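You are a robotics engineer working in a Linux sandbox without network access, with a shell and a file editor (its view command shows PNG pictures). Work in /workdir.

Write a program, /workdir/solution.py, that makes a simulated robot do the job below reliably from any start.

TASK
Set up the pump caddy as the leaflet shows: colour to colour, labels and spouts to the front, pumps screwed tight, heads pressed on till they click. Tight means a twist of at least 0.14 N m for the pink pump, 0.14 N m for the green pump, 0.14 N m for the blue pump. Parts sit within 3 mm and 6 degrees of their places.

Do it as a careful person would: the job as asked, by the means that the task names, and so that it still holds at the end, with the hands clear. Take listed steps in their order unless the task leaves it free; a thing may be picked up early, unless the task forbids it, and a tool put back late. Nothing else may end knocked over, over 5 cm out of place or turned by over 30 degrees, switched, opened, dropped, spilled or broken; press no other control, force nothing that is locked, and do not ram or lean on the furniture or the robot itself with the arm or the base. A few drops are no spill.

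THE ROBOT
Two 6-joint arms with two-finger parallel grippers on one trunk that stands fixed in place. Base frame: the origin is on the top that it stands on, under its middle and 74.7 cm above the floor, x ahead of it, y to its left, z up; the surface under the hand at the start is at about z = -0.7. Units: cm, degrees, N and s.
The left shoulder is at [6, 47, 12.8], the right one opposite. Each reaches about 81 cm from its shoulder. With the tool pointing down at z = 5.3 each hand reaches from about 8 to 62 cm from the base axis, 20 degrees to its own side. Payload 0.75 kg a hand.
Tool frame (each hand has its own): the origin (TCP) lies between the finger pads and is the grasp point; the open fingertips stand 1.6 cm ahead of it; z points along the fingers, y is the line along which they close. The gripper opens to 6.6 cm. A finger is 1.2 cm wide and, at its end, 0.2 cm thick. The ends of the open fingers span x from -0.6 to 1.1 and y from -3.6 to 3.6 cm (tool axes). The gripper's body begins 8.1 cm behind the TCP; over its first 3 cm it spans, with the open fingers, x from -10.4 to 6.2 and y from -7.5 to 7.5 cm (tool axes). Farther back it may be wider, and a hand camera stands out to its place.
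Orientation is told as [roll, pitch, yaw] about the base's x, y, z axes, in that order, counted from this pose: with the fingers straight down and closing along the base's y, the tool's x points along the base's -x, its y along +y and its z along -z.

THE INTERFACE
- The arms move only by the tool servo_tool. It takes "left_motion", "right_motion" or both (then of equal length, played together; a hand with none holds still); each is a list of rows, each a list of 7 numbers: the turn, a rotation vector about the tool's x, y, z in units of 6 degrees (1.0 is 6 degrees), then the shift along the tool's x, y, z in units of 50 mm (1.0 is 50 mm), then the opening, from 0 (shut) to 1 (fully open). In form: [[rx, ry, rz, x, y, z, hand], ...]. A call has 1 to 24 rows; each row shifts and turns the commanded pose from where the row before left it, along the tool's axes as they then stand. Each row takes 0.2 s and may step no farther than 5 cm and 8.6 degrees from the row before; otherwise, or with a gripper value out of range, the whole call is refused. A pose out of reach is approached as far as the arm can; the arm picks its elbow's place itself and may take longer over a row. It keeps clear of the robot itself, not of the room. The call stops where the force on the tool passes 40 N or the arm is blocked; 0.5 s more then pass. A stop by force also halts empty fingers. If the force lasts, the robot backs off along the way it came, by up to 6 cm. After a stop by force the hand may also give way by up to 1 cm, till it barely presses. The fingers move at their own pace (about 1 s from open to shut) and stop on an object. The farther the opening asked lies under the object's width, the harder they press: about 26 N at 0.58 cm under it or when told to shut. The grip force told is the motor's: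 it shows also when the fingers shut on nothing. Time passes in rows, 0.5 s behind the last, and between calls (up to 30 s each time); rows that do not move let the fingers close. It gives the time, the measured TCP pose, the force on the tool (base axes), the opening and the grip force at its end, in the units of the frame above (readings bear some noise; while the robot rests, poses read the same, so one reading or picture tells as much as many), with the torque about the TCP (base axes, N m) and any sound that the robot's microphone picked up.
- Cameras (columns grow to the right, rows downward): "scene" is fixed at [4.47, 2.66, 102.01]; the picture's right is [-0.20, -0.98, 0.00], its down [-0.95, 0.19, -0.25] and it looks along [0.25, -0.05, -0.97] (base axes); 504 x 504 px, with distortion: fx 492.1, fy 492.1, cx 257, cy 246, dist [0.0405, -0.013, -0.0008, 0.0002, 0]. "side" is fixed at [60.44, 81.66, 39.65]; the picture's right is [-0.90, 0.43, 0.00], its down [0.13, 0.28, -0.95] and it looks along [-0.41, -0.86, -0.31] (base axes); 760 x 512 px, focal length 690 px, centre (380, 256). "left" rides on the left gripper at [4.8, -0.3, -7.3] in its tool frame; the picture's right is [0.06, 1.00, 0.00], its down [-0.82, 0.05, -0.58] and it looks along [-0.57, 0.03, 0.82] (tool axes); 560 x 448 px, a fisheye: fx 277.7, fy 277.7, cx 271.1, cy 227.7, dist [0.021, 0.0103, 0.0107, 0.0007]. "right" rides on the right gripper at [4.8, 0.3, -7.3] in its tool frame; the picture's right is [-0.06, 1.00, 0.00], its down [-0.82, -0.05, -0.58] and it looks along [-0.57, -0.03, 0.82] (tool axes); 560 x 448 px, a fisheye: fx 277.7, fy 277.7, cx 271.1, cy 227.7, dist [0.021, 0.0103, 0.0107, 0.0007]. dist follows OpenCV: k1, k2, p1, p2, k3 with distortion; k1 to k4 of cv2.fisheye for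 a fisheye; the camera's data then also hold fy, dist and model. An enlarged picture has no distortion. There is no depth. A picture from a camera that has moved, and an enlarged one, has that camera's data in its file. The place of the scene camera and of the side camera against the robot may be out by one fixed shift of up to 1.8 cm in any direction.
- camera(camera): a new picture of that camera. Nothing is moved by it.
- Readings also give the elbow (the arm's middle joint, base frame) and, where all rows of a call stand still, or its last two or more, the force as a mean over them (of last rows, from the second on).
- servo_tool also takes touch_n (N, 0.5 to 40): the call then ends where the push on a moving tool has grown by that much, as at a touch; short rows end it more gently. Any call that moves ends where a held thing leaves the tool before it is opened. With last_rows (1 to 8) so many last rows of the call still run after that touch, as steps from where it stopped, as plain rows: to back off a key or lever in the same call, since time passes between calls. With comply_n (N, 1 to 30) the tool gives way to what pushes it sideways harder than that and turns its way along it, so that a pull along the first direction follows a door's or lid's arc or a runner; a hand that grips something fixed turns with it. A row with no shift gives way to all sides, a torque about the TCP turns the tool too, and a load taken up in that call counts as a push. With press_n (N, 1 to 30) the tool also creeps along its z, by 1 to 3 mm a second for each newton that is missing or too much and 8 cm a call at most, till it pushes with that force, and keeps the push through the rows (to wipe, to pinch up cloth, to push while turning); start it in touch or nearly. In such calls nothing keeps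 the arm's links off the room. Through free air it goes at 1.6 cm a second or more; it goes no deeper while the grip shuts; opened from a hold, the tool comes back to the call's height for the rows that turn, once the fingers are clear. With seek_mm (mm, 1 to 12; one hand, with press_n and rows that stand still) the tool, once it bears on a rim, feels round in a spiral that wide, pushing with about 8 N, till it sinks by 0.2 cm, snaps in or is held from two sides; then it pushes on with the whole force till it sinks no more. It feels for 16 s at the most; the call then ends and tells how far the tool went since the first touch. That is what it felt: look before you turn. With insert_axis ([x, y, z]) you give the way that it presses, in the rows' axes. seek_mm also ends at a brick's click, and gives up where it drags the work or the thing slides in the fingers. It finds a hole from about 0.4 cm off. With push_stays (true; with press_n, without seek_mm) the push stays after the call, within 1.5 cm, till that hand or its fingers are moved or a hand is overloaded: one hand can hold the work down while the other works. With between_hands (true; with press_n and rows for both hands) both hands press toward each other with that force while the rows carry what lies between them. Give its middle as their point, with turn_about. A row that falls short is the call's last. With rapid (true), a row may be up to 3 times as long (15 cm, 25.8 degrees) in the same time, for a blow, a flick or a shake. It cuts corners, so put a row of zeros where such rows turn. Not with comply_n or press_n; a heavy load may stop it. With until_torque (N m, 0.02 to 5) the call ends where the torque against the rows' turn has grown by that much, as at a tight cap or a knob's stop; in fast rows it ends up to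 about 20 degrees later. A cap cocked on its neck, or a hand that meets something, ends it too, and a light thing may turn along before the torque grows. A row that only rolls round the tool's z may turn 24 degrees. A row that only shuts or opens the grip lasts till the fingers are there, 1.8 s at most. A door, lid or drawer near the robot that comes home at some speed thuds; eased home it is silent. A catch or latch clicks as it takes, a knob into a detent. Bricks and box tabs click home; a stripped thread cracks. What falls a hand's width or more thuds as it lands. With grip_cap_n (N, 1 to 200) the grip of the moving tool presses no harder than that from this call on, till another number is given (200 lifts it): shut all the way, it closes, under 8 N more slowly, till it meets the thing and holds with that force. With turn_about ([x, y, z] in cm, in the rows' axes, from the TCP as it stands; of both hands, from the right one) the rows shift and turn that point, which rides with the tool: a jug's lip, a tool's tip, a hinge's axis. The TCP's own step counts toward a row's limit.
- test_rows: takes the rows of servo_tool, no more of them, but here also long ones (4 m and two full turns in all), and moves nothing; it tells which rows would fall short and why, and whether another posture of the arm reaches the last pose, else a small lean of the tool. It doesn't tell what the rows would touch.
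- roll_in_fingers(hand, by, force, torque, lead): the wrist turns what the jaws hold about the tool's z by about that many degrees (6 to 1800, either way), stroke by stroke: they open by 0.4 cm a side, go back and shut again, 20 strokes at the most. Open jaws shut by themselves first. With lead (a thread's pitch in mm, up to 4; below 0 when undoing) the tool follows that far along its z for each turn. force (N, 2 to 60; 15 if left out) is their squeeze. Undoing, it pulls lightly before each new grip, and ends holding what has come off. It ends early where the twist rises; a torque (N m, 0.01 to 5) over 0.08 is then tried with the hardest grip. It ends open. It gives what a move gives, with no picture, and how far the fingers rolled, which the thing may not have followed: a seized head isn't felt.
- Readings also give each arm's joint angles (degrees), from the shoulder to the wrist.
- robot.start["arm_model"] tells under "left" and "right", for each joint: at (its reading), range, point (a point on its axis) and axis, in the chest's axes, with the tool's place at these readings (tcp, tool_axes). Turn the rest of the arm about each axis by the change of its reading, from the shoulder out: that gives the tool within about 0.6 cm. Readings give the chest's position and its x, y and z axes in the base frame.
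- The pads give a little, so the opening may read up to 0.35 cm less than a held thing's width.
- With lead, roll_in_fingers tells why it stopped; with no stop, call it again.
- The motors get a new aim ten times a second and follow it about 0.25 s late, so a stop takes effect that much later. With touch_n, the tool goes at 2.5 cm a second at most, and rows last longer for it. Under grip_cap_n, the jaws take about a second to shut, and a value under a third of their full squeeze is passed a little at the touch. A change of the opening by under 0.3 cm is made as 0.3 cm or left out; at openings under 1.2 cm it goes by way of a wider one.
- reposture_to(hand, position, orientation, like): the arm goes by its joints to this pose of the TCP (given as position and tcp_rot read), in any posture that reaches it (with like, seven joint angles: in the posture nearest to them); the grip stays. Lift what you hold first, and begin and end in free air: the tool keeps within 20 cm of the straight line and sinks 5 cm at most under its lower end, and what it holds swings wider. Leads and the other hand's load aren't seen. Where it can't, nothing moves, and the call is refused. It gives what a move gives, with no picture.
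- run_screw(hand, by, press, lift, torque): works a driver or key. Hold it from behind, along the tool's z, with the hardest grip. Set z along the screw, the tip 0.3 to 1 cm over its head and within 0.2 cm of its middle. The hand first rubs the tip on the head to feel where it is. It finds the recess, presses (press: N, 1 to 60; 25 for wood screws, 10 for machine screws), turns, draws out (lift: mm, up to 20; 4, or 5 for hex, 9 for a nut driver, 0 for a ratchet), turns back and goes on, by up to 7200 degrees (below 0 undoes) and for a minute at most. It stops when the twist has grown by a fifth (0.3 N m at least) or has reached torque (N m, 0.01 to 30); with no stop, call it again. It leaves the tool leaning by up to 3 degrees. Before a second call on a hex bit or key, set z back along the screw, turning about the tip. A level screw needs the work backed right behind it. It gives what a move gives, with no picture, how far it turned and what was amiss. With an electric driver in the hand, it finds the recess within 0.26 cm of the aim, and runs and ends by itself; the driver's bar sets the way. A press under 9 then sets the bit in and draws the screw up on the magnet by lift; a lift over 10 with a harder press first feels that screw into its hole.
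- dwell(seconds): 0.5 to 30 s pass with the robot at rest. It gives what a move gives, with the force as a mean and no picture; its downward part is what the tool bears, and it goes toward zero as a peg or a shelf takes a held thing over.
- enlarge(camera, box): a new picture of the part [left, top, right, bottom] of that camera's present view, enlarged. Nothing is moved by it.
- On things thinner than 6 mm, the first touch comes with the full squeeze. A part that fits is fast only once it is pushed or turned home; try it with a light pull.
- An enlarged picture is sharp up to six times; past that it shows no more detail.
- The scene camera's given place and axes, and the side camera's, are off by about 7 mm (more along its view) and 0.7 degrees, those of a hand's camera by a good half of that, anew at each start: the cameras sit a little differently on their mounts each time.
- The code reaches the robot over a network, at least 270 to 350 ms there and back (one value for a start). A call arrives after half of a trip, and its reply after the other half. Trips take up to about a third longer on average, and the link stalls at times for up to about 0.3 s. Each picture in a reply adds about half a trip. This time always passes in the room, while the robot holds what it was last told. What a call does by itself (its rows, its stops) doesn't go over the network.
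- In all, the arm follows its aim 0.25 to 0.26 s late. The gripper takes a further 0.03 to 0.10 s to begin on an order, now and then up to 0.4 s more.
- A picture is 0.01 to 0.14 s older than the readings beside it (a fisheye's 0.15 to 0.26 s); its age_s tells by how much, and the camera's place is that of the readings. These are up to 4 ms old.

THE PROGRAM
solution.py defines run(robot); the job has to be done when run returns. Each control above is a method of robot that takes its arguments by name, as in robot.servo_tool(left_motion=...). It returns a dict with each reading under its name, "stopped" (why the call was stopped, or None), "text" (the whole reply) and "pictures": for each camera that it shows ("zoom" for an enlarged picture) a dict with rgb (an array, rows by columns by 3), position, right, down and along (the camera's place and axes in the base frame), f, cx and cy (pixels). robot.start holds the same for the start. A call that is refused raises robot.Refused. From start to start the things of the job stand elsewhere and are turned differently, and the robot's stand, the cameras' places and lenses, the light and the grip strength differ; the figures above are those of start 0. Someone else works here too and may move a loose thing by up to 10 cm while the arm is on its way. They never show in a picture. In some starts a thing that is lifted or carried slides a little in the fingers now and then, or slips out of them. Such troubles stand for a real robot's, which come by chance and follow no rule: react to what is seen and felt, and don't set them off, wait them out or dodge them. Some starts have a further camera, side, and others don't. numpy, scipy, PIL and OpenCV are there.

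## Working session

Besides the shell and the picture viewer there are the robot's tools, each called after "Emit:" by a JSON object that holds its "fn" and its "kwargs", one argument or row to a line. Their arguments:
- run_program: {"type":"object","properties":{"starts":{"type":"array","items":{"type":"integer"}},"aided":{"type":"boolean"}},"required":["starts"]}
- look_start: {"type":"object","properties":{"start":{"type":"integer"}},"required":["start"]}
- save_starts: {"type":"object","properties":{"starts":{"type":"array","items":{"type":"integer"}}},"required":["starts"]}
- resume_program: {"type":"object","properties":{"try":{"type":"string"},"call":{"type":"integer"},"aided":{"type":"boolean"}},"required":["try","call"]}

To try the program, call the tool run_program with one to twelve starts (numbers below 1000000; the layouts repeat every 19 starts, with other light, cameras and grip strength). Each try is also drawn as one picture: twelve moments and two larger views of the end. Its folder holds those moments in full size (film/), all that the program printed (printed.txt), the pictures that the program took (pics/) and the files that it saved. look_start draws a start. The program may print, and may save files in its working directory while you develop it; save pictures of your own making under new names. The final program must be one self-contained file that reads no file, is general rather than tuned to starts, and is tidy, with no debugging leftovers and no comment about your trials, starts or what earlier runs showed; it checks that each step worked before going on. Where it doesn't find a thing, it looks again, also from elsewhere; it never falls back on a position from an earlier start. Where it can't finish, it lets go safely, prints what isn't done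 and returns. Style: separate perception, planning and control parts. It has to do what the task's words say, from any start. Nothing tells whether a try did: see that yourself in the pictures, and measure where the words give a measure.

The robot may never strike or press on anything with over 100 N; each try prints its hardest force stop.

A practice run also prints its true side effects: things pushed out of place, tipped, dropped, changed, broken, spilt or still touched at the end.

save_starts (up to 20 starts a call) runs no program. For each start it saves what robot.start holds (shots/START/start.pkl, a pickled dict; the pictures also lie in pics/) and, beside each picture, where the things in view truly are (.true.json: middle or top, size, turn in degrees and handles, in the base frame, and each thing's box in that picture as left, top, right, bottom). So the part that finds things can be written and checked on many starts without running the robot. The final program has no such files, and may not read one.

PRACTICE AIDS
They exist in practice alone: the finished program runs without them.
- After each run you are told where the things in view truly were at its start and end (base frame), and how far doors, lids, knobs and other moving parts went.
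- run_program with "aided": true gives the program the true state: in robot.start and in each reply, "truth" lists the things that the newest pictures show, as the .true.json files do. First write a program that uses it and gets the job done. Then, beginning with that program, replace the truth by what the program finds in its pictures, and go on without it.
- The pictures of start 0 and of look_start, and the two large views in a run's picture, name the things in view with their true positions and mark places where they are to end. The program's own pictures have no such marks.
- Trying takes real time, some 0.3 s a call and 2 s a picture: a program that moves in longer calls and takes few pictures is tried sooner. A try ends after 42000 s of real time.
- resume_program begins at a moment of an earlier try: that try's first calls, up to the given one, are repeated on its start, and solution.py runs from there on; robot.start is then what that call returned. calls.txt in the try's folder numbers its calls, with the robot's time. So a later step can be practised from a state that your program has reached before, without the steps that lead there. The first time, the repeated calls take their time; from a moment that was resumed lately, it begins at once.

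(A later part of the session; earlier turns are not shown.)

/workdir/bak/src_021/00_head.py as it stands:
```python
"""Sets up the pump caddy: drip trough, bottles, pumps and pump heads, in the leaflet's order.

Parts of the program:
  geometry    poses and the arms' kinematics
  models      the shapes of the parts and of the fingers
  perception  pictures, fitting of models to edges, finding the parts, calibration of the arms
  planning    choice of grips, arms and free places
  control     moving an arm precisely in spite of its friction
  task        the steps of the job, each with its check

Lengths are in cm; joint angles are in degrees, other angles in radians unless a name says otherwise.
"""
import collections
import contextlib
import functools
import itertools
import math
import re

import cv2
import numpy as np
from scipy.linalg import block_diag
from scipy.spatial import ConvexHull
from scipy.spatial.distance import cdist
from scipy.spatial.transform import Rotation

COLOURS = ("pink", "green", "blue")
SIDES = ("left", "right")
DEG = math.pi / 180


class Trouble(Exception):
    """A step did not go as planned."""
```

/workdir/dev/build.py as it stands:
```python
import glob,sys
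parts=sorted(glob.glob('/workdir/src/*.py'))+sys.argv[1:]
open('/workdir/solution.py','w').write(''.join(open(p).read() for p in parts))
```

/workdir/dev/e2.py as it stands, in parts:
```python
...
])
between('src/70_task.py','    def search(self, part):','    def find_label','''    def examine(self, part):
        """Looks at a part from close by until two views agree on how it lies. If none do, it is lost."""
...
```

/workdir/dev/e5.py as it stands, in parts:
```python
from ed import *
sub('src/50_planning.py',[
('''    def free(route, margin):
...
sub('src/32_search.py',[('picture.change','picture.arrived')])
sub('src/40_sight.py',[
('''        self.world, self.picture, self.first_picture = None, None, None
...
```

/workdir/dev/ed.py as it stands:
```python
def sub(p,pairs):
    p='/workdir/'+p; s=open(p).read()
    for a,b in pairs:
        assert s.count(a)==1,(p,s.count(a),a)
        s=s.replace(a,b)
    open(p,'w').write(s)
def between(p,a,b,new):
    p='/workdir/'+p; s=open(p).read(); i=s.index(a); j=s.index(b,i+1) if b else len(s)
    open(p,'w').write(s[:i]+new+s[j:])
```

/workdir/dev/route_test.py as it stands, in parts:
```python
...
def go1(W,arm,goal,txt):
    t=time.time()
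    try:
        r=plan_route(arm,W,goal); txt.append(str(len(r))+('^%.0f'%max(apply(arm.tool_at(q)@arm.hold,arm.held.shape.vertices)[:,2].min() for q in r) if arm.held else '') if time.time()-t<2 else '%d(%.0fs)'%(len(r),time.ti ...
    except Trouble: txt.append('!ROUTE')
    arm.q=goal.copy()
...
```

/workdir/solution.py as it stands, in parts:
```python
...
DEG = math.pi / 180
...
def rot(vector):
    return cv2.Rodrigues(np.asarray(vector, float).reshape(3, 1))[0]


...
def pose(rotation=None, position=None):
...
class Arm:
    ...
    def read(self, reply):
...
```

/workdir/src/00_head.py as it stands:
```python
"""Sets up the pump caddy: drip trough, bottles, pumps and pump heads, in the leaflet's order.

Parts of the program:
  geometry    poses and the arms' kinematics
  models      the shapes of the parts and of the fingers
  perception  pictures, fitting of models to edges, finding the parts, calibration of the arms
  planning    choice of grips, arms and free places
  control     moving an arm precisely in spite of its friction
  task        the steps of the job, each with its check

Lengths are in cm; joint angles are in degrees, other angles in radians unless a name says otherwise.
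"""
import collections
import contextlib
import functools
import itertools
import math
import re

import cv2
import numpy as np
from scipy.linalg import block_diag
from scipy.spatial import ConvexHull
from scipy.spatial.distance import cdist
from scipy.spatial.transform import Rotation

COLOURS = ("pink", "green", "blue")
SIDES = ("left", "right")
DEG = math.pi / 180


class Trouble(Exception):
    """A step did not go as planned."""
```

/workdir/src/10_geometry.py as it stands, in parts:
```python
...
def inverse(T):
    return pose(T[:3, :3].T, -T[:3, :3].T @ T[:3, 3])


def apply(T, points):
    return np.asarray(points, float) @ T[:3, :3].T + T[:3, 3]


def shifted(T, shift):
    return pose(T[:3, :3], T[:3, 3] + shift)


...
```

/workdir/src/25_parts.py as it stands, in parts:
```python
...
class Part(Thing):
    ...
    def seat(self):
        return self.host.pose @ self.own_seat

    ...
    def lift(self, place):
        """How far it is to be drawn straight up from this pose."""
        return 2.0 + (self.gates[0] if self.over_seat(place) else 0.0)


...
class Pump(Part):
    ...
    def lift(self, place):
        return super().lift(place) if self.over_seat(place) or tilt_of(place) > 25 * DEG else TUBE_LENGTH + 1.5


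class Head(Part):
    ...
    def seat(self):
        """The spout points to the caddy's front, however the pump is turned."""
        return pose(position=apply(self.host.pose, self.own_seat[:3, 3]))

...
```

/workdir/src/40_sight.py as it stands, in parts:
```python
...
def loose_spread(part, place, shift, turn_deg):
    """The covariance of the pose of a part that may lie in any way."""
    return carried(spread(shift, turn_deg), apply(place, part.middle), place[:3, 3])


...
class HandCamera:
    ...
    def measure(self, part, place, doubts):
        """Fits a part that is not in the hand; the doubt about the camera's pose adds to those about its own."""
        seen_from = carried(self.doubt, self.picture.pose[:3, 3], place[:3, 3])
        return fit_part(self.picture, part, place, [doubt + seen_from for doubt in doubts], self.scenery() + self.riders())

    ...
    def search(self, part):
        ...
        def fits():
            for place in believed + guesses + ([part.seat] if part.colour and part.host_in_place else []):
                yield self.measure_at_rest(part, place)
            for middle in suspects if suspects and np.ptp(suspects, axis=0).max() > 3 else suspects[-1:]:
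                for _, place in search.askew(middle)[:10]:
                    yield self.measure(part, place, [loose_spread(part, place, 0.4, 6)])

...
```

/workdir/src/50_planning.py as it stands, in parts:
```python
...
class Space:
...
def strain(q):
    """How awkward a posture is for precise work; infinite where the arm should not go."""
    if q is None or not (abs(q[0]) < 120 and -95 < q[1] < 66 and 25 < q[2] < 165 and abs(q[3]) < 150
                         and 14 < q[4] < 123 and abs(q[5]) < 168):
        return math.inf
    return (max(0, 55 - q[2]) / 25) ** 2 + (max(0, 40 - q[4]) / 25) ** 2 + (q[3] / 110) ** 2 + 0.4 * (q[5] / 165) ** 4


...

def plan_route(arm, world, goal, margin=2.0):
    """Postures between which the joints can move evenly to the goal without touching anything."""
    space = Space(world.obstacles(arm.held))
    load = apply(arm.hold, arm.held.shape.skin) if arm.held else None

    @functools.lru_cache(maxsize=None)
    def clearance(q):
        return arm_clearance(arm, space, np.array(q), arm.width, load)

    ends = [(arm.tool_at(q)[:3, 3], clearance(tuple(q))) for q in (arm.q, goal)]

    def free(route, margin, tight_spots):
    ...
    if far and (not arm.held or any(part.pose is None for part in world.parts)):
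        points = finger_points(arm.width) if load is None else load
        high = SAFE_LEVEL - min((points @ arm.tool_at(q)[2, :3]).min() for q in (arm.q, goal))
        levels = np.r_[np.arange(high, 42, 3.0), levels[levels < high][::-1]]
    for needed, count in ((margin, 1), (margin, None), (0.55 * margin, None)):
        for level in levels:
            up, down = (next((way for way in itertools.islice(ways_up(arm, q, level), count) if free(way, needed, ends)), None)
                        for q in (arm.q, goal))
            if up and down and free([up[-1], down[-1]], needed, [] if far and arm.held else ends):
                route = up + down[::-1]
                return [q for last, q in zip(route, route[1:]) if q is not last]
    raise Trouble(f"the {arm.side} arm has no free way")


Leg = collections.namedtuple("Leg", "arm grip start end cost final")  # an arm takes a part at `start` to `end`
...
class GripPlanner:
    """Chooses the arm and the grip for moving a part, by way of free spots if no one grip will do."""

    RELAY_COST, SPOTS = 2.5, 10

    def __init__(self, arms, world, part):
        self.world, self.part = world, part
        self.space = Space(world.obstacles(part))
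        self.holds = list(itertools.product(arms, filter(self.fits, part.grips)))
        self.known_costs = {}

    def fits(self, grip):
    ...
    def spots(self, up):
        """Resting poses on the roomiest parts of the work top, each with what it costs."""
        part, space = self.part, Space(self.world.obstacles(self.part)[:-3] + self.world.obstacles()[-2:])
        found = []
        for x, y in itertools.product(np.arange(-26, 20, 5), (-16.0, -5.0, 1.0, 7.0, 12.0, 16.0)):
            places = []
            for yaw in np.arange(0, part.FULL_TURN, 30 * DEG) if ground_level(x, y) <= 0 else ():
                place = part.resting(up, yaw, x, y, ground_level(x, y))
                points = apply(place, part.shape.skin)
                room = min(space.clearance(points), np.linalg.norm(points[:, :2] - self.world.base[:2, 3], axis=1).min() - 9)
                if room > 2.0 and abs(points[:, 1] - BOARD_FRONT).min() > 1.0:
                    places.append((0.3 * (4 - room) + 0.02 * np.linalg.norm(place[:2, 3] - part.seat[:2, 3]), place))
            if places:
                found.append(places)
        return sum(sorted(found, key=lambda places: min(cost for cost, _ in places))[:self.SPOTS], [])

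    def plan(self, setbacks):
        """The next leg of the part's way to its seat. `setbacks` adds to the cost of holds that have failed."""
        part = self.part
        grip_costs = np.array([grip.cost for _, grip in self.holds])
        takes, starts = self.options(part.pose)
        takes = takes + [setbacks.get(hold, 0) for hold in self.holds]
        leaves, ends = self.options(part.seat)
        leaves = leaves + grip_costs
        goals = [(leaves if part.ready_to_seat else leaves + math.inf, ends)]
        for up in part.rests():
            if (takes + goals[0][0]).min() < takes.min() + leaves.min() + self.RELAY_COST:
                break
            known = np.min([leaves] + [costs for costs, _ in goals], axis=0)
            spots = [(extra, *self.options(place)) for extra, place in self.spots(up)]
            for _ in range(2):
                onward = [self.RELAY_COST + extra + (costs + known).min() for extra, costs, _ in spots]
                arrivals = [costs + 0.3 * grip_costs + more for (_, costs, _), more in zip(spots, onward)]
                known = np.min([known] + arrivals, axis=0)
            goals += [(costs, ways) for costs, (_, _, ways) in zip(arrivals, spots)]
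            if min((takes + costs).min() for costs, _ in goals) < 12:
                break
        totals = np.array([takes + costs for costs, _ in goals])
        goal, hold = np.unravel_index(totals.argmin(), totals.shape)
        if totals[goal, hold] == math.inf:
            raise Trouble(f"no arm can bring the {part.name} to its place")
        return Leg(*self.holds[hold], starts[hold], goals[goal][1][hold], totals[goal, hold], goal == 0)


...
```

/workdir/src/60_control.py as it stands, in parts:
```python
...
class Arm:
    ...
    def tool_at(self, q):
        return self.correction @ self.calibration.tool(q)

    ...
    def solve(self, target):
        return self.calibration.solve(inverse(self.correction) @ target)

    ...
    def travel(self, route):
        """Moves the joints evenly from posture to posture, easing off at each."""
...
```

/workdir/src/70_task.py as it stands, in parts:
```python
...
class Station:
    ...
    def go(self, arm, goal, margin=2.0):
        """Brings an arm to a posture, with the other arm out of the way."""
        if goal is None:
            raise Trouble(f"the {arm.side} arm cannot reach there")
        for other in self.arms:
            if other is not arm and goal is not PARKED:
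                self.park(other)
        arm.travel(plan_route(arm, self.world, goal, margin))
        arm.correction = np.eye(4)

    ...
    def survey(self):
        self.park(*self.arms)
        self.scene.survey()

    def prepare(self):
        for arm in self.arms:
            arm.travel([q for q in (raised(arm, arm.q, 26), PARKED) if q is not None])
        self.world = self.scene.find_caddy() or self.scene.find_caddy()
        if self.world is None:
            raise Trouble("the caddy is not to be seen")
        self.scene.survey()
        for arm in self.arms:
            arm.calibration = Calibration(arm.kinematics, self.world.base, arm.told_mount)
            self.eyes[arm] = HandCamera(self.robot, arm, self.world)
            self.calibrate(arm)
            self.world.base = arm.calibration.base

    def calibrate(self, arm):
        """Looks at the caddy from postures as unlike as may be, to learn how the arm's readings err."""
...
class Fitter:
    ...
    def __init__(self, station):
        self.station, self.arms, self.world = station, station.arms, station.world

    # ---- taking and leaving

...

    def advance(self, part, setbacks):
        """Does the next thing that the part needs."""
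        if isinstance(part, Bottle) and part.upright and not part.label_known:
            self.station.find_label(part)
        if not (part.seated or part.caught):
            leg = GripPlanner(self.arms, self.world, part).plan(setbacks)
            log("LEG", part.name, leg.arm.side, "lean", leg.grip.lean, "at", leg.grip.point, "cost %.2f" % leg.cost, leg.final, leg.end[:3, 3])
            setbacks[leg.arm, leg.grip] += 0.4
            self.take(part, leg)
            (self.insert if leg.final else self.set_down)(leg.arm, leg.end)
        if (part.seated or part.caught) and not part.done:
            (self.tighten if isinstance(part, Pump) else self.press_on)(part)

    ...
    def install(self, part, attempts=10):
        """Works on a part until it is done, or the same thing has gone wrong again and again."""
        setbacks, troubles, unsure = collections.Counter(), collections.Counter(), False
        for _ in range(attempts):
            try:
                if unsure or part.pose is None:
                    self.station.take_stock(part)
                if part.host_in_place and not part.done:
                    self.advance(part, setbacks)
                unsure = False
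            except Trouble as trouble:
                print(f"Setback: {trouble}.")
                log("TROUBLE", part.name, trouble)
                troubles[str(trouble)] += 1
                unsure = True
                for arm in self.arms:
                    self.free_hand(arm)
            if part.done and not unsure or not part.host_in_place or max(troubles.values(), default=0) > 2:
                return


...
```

```bash
cd /workdir/dev && cat > e6.py <<'EOF'
from ed import *
sub('src/00_head.py',[('import contextlib\n','import contextlib\nimport copy\n')])
sub('src/50_planning.py',[
('''def plan_route(arm, world, goal, margin=2.0):
    """Postures between which the joints can move evenly to the goal without touching anything."""
''','''def ways_across(arm, start, end):
    """Ways between two postures: direct, or else in a bow away from the robot's middle."""
    yield [start, end]
    tool, ahead = arm.tool_at((start + end) / 2), arm.calibration.base[:3, 0]
    for distance in (6, 14, 24):
        middle = arm.solve(shifted(tool, ahead * distance))
        if strain(middle) < math.inf:
            yield [start, middle, end]


def plan_route(arm, world, goal, margin=2.0):
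    """Postures between which the joints can move evenly to the goal without touching anything; None if there are none."""
'''),
('''            if up and down and free([up[-1], down[-1]], needed, [] if far and arm.held else ends):
                route = up + down[::-1]
                return [q for last, q in zip(route, route[1:]) if q is not last]
    raise Trouble(f"the {arm.side} arm has no free way")
''','''            for across in itertools.islice(ways_across(arm, up[-1], down[-1]), None if far else 1) if up and down else ():
                if free(across, needed, [] if far and arm.held else ends):
                    route = up + across + down[::-1]
                    return [q for last, q in zip(route, route[1:]) if q is not last]
    return None
'''),
('''        totals = np.array([takes + costs for costs, _ in goals])
        goal, hold = np.unravel_index(totals.argmin(), totals.shape)
        if totals[goal, hold] == math.inf:
            raise Trouble(f"no arm can bring the {part.name} to its place")
        return Leg(*self.holds[hold], starts[hold], goals[goal][1][hold], totals[goal, hold], goal == 0)
''','''        legs = [Leg(*self.holds[k], starts[k], ways[k], takes[k] + costs[k], ways is ends)
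                for costs, ways in goals for k in np.flatnonzero(takes + costs < math.inf)]
        blocked = collections.Counter()
        for leg in sorted(legs, key=lambda leg: leg.cost):
            trip = (leg.arm, *np.round(apply(leg.end, part.middle)[:2]))
            if blocked[trip] < 3 and self.has_route(leg):
                return leg
            blocked[trip] += 1
        raise Trouble(f"no arm can bring the {part.name} to its place")
'''),
('''    def plan(self, setbacks):''','''    def has_route(self, leg):
        arm, part = copy.copy(leg.arm), self.part
        arm.q, goal = (arm.solve(shifted(place @ leg.grip.tool, Z * part.lift(place))) for place in (leg.start, leg.end))
        arm.held, arm.hold, arm.width = part, inverse(leg.grip.tool), leg.grip.width
        return plan_route(arm, self.world, goal) is not None

    def plan(self, setbacks):'''),
('''                    places.append((0.3 * (4 - room) + 0.02 * np.linalg.norm(place[:2, 3] - part.seat[:2, 3]), place))''',
 '''                    way = sum(np.linalg.norm((place - end)[:2, 3]) for end in (part.pose, part.seat))
                    places.append((0.3 * (4 - room) + 0.015 * way, place))'''),
])
sub('src/70_task.py',[('''        arm.travel(plan_route(arm, self.world, goal, margin))
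''','''        route = plan_route(arm, self.world, goal, margin)
        if route is None:
            raise Trouble(f"the {arm.side} arm has no free way")
        arm.travel(route)
'''),
('''            self.world.base = arm.calibration.base
''','''            self.world.base = arm.calibration.base
        self.survey()
''')])
EOF
python3 e6.py; sed -i "s/    except Trouble: txt.append('!ROUTE')/    except TypeError: txt.append('!ROUTE')/" route_test.py
(python3 route_test.py 0 1 2 3 4 5 6 7 8 9 > /tmp/r1.txt & python3 route_test.py 10 11 12 13 14 15 16 17 18 > /tmp/r2.txt; wait; cat /tmp/r1.txt /tmp/r2.txt)
```

```text
0 tt:R0/0.1[23^7] bb:L-75/8.0>[224^14]R-15/0.3[223^7] gb:L-15/0.2[113^6] pb:L0/0.0[13^6] pp:R-15/1.0[113^14] gp:R0/0.3[13^14] bp:R0/0.2[13^14] ph:R0/5.3>[33^5]R-15/0.9[13^17] gh:R0/0.9[23^17] bh:R0/0.5[23^17] 29s
1 tt:L0/0.2[23^7] bb:L-45/5.3>[33^11]L-30/0.9[33^6] gb:L-15/0.2[24^24] pb:R0/0.1[113^13] pp:R-15/0.5[13^14] gp:R0/0.2[13^14] bp:R0/0.2[13^14] ph:R0/1.8[23^17] gh:R0/0.9[23^17] bh:R0/0.4[23^17] 15s
2 tt:R0/0.1[23^7] bb:L-30/1.2[223^10] gb:L-15/0.5[13^7] pb:L0/0.0[13^7] pp:R-15/0.6[113^14] gp:R0/0.2[13^14] bp:R0/0.2[13^14] ph:R-15/2.2[23^17] gh:R0/0.9[23^17] bh:R0/0.8[23^17] 11s
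3 tt:L0/0.1[23^7] bb:L-30/0.9[33^11] gb:R-15/1.3[113^14] pb:L0/0.1[123^7] pp:R-30/1.2[123^14] gp:R-15/0.4[23^14] bp:R0/0.2[13^14] ph:R0/5.2>[34^11]R-15/1.0[13^17] gh:R0/0.9[23^17] bh:R0/0.5[23^17] 28s
4 tt:L-15/0.6[23^7] bb:L15/1.0[33^6] gb:L-15/0.3[13^6] pb:L0/0.1[13^6] pp:R-30/1.4[123^14] gp:R-15/0.6[22^13] bp:R0/0.2[13^14] ph:R0/5.3>[33^17]R-30/1.4[33^17] gh:R-15/1.3[23^17] bh:R0/0.5[23^17] 23s
5 tt:L0/0.1[23^7] bb:L60/7.0>[33^5]L-15/0.3[33^7] gb:L0/0.0[13^7] pb:L0/0.0[13^7] pp:R-45/2.4[133^14] gp:R-30/1.1[33^14] bp:R-15/0.5[33^14] ph:R-15/5.8>[24^5]L-30/0.9[223^17] gh:R-30/2.1[123^17] bh:R0/0.5[33^17] 27s
6 tt:L0/0.1[23^7] bb:L0/0.2[23^7] gb:L0/0.2[23^7] pb:L0/0.0[13^7] pp:R-45/2.5[133^14] gp:R-30/1.3[33^14] bp:R-15/0.6[32^13] ph:R-15/5.6>[23^5]L-30/1.0[223^17] gh:L-15/1.1[23^17] bh:R-15/1.7[123^17] 26s
7 tt:R0/0.1[23^7] bb:L-30/1.2[223^9] gb:L-15/0.4[13^6] pb:L0/0.0[13^6] pp:R-15/0.8[113^14] gp:R0/0.3[13^14] bp:R0/0.2[13^14] ph:R-15/2.7[23^17] gh:R0/0.9[23^17] bh:R0/0.8[23^17] 11s
8 tt:R0/0.1[23^7] bb:L-30/1.5[224^7] gb:L15/0.6[13^7] pb:L0/0.1[13^7] pp:R-15/0.4[112^13] gp:R0/0.2[12^13] bp:R0/0.2[12^13] ph:R0/1.6[23^17] gh:R0/0.9[23^17] bh:R0/0.3[23^17] 10s
9 tt:R-15/0.4[23^7] bb:L-60/5.1>[223^11]R0/0.0[213^6] gb:L-15/0.3[113^7] pb:L0/0.3[13^7] pp:R-15/0.6[113^14] gp:R0/0.2[13^14] bp:R0/0.2[13^14] ph:R15/2.1[23^17] gh:R0/0.9[23^15] bh:R0/0.3[23^15] 14s
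10 tt:R0/0.1[23^11] bb:L0/3.4>[213^3]R-15/0.2[223^7] gb:R-15/0.3[12^6] pb:L-15/0.4[113^6] pp:R0/0.6[113^14] gp:R0/0.2[13^14] bp:R0/0.2[12^13] ph:R-15/2.1[23^17] gh:R0/0.9[23^17] bh:R0/0.5[23^17] 14s
11 tt:R0/0.1[23^7] bb:L30/2.5[223^11] gb:L-15/0.2[23^6] pb:L0/0.3[13^6] pp:R-15/0.8[113^14] gp:R0/0.3[12^13] bp:R0/0.2[12^13] ph:R-15/1.7[33^17] gh:R0/0.4[22^15] bh:R0/0.5[23^17] 12s
12 tt:R0/0.1[23^11] bb:R-30/1.4[32^6] gb:L-15/0.5[213^7] pb:L-15/0.2[13^7] pp:R-15/0.5[113^14] gp:R0/0.2[13^14] bp:R0/0.2[13^14] ph:R-15/1.3[33^17] gh:R0/0.9[23^17] bh:R0/0.4[23^17] 10s
13 tt:R0/0.1[23^7] bb:R-30/0.9[33^6] gb:L-15/0.7[213^6] pb:L-15/0.2[23^7] pp:R0/0.3[113^14] gp:R0/0.2[13^14] bp:R0/0.2[12^13] ph:R0/1.5[23^17] gh:R0/0.9[22^15] bh:R0/0.4[23^15] 9s
14 tt:R0/0.1[23^7] bb:L-15/0.5[213^7] gb:L0/0.4[13^7] pb:L45/4.4>[22^4]L0/0.0[23^7] pp:R-30/1.2[122^13] gp:R-15/0.4[23^14] bp:R0/0.2[13^14] ph:R-15/5.4>[24^5]L-15/0.7[223^17] gh:R0/1.4[123^17] bh:R0/0.4[23^17] 30s
15 tt:R0/0.1[23^7] bb:L-30/1.6[223^6] gb:L-15/0.4[13^11] pb:L0/0.9[13^6] pp:R0/0.3[113^14] gp:R0/0.2[13^14] bp:R0/0.2[12^13] ph:R0/1.4[23^17] gh:R0/0.9[23^17] bh:R0/0.5[23^17] 11s
16 tt:R0/0.1[23^7] bb:R-15/0.5[23^7] gb:L-15/1.1[123^7] pb:L0/0.5[13^7] pp:R-15/0.4[113^14] gp:R0/0.2[13^14] bp:R0/0.2[12^13] ph:R0/1.7[23^17] gh:R0/0.9[23^17] bh:R-15/1.8[23^17] 10s
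17 tt:R-15/0.6[23^7] bb:L-60/5.2>[224^10]R0/0.0[223^7] gb:L0/0.0[114^12] pb:L0/0.0[13^6] pp:R-30/1.5[123^14] gp:R-15/0.8[33^14] bp:R0/0.3[13^14] ph:R-15/5.8>[24^5]L-30/0.9[223^17] gh:R-15/1.5[123^17] bh:R0/0.4[23^17] 27s
18 tt:R0/0.1[23^7] bb:L-30/3.7>[223^3]R-15/0.2[213^6] gb:L-15/0.5[113^6] pb:L0/0.1[13^6] pp:R-15/0.6[113^14] gp:R0/0.2[13^14] bp:R0/0.2[13^14] ph:R0/1.5[23^17] gh:R0/0.9[23^17] bh:R0/0.4[23^17] 14s
```

```bash
cd /workdir/dev && cat > e7.py <<'EOF'
from ed import *
sub('src/40_sight.py',[('''            for middle in suspects if''','''            for place, axis in itertools.product(believed, (X, -X, Y, -Y)):
                tilted = place @ pose(rot(axis * 14 * DEG), part.middle) @ pose(position=-part.middle)
                yield self.measure(part, tilted, [loose_spread(part, tilted, 0.8, 7)])
            for middle in suspects if''')])
sub('src/70_task.py',[
('''        self.station, self.arms, self.world = station, station.arms, station.world
''','''        self.station, self.arms, self.world = station, station.arms, station.world
        self.tried = collections.defaultdict(collections.Counter)  # for each part, how often each arm and grip was used
'''),
('def advance(self, part, setbacks):','def advance(self, part):'),
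('.plan(setbacks)','.plan(self.tried[part])'),
('setbacks[leg.arm, leg.grip] += 0.4','self.tried[part][leg.arm, leg.grip] += 1'),
('setbacks, troubles, unsure = collections.Counter(), collections.Counter(), False','troubles, unsure = collections.Counter(), False'),
('self.advance(part, setbacks)','self.advance(part)'),
])
sub('src/50_planning.py',[
('''    def plan(self, setbacks):
        """The next leg of the part's way to its seat. `setbacks` adds to the cost of holds that have failed."""''',
'''    def plan(self, tried):
        """The next leg of the part's way to its seat. A hold costs the more, the more often it has been tried."""'''),
('[setbacks.get(hold, 0) for hold in self.holds]','[self.RETRY_COST * tried.get(hold, 0) for hold in self.holds]'),
('RELAY_COST, SPOTS = 2.5, 10','RELAY_COST, RETRY_COST, SPOTS = 2.5, 0.4, 10')])
EOF
python3 e7.py && python3 route_test.py 2 && cd .. && python3 dev/build.py dev/rec.py && python3 -c "import ast;ast.parse(open('solution.py').read())"
```

```text
2 tt:R0/0.1[23^7] bb:L-30/1.2[223^10] gb:L-15/0.5[13^7] pb:L0/0.0[13^7] pp:R-15/0.6[113^14] gp:R0/0.2[13^14] bp:R0/0.2[13^14] ph:R-15/2.2[23^17] gh:R0/0.9[23^17] bh:R0/0.8[23^17] 12s
```

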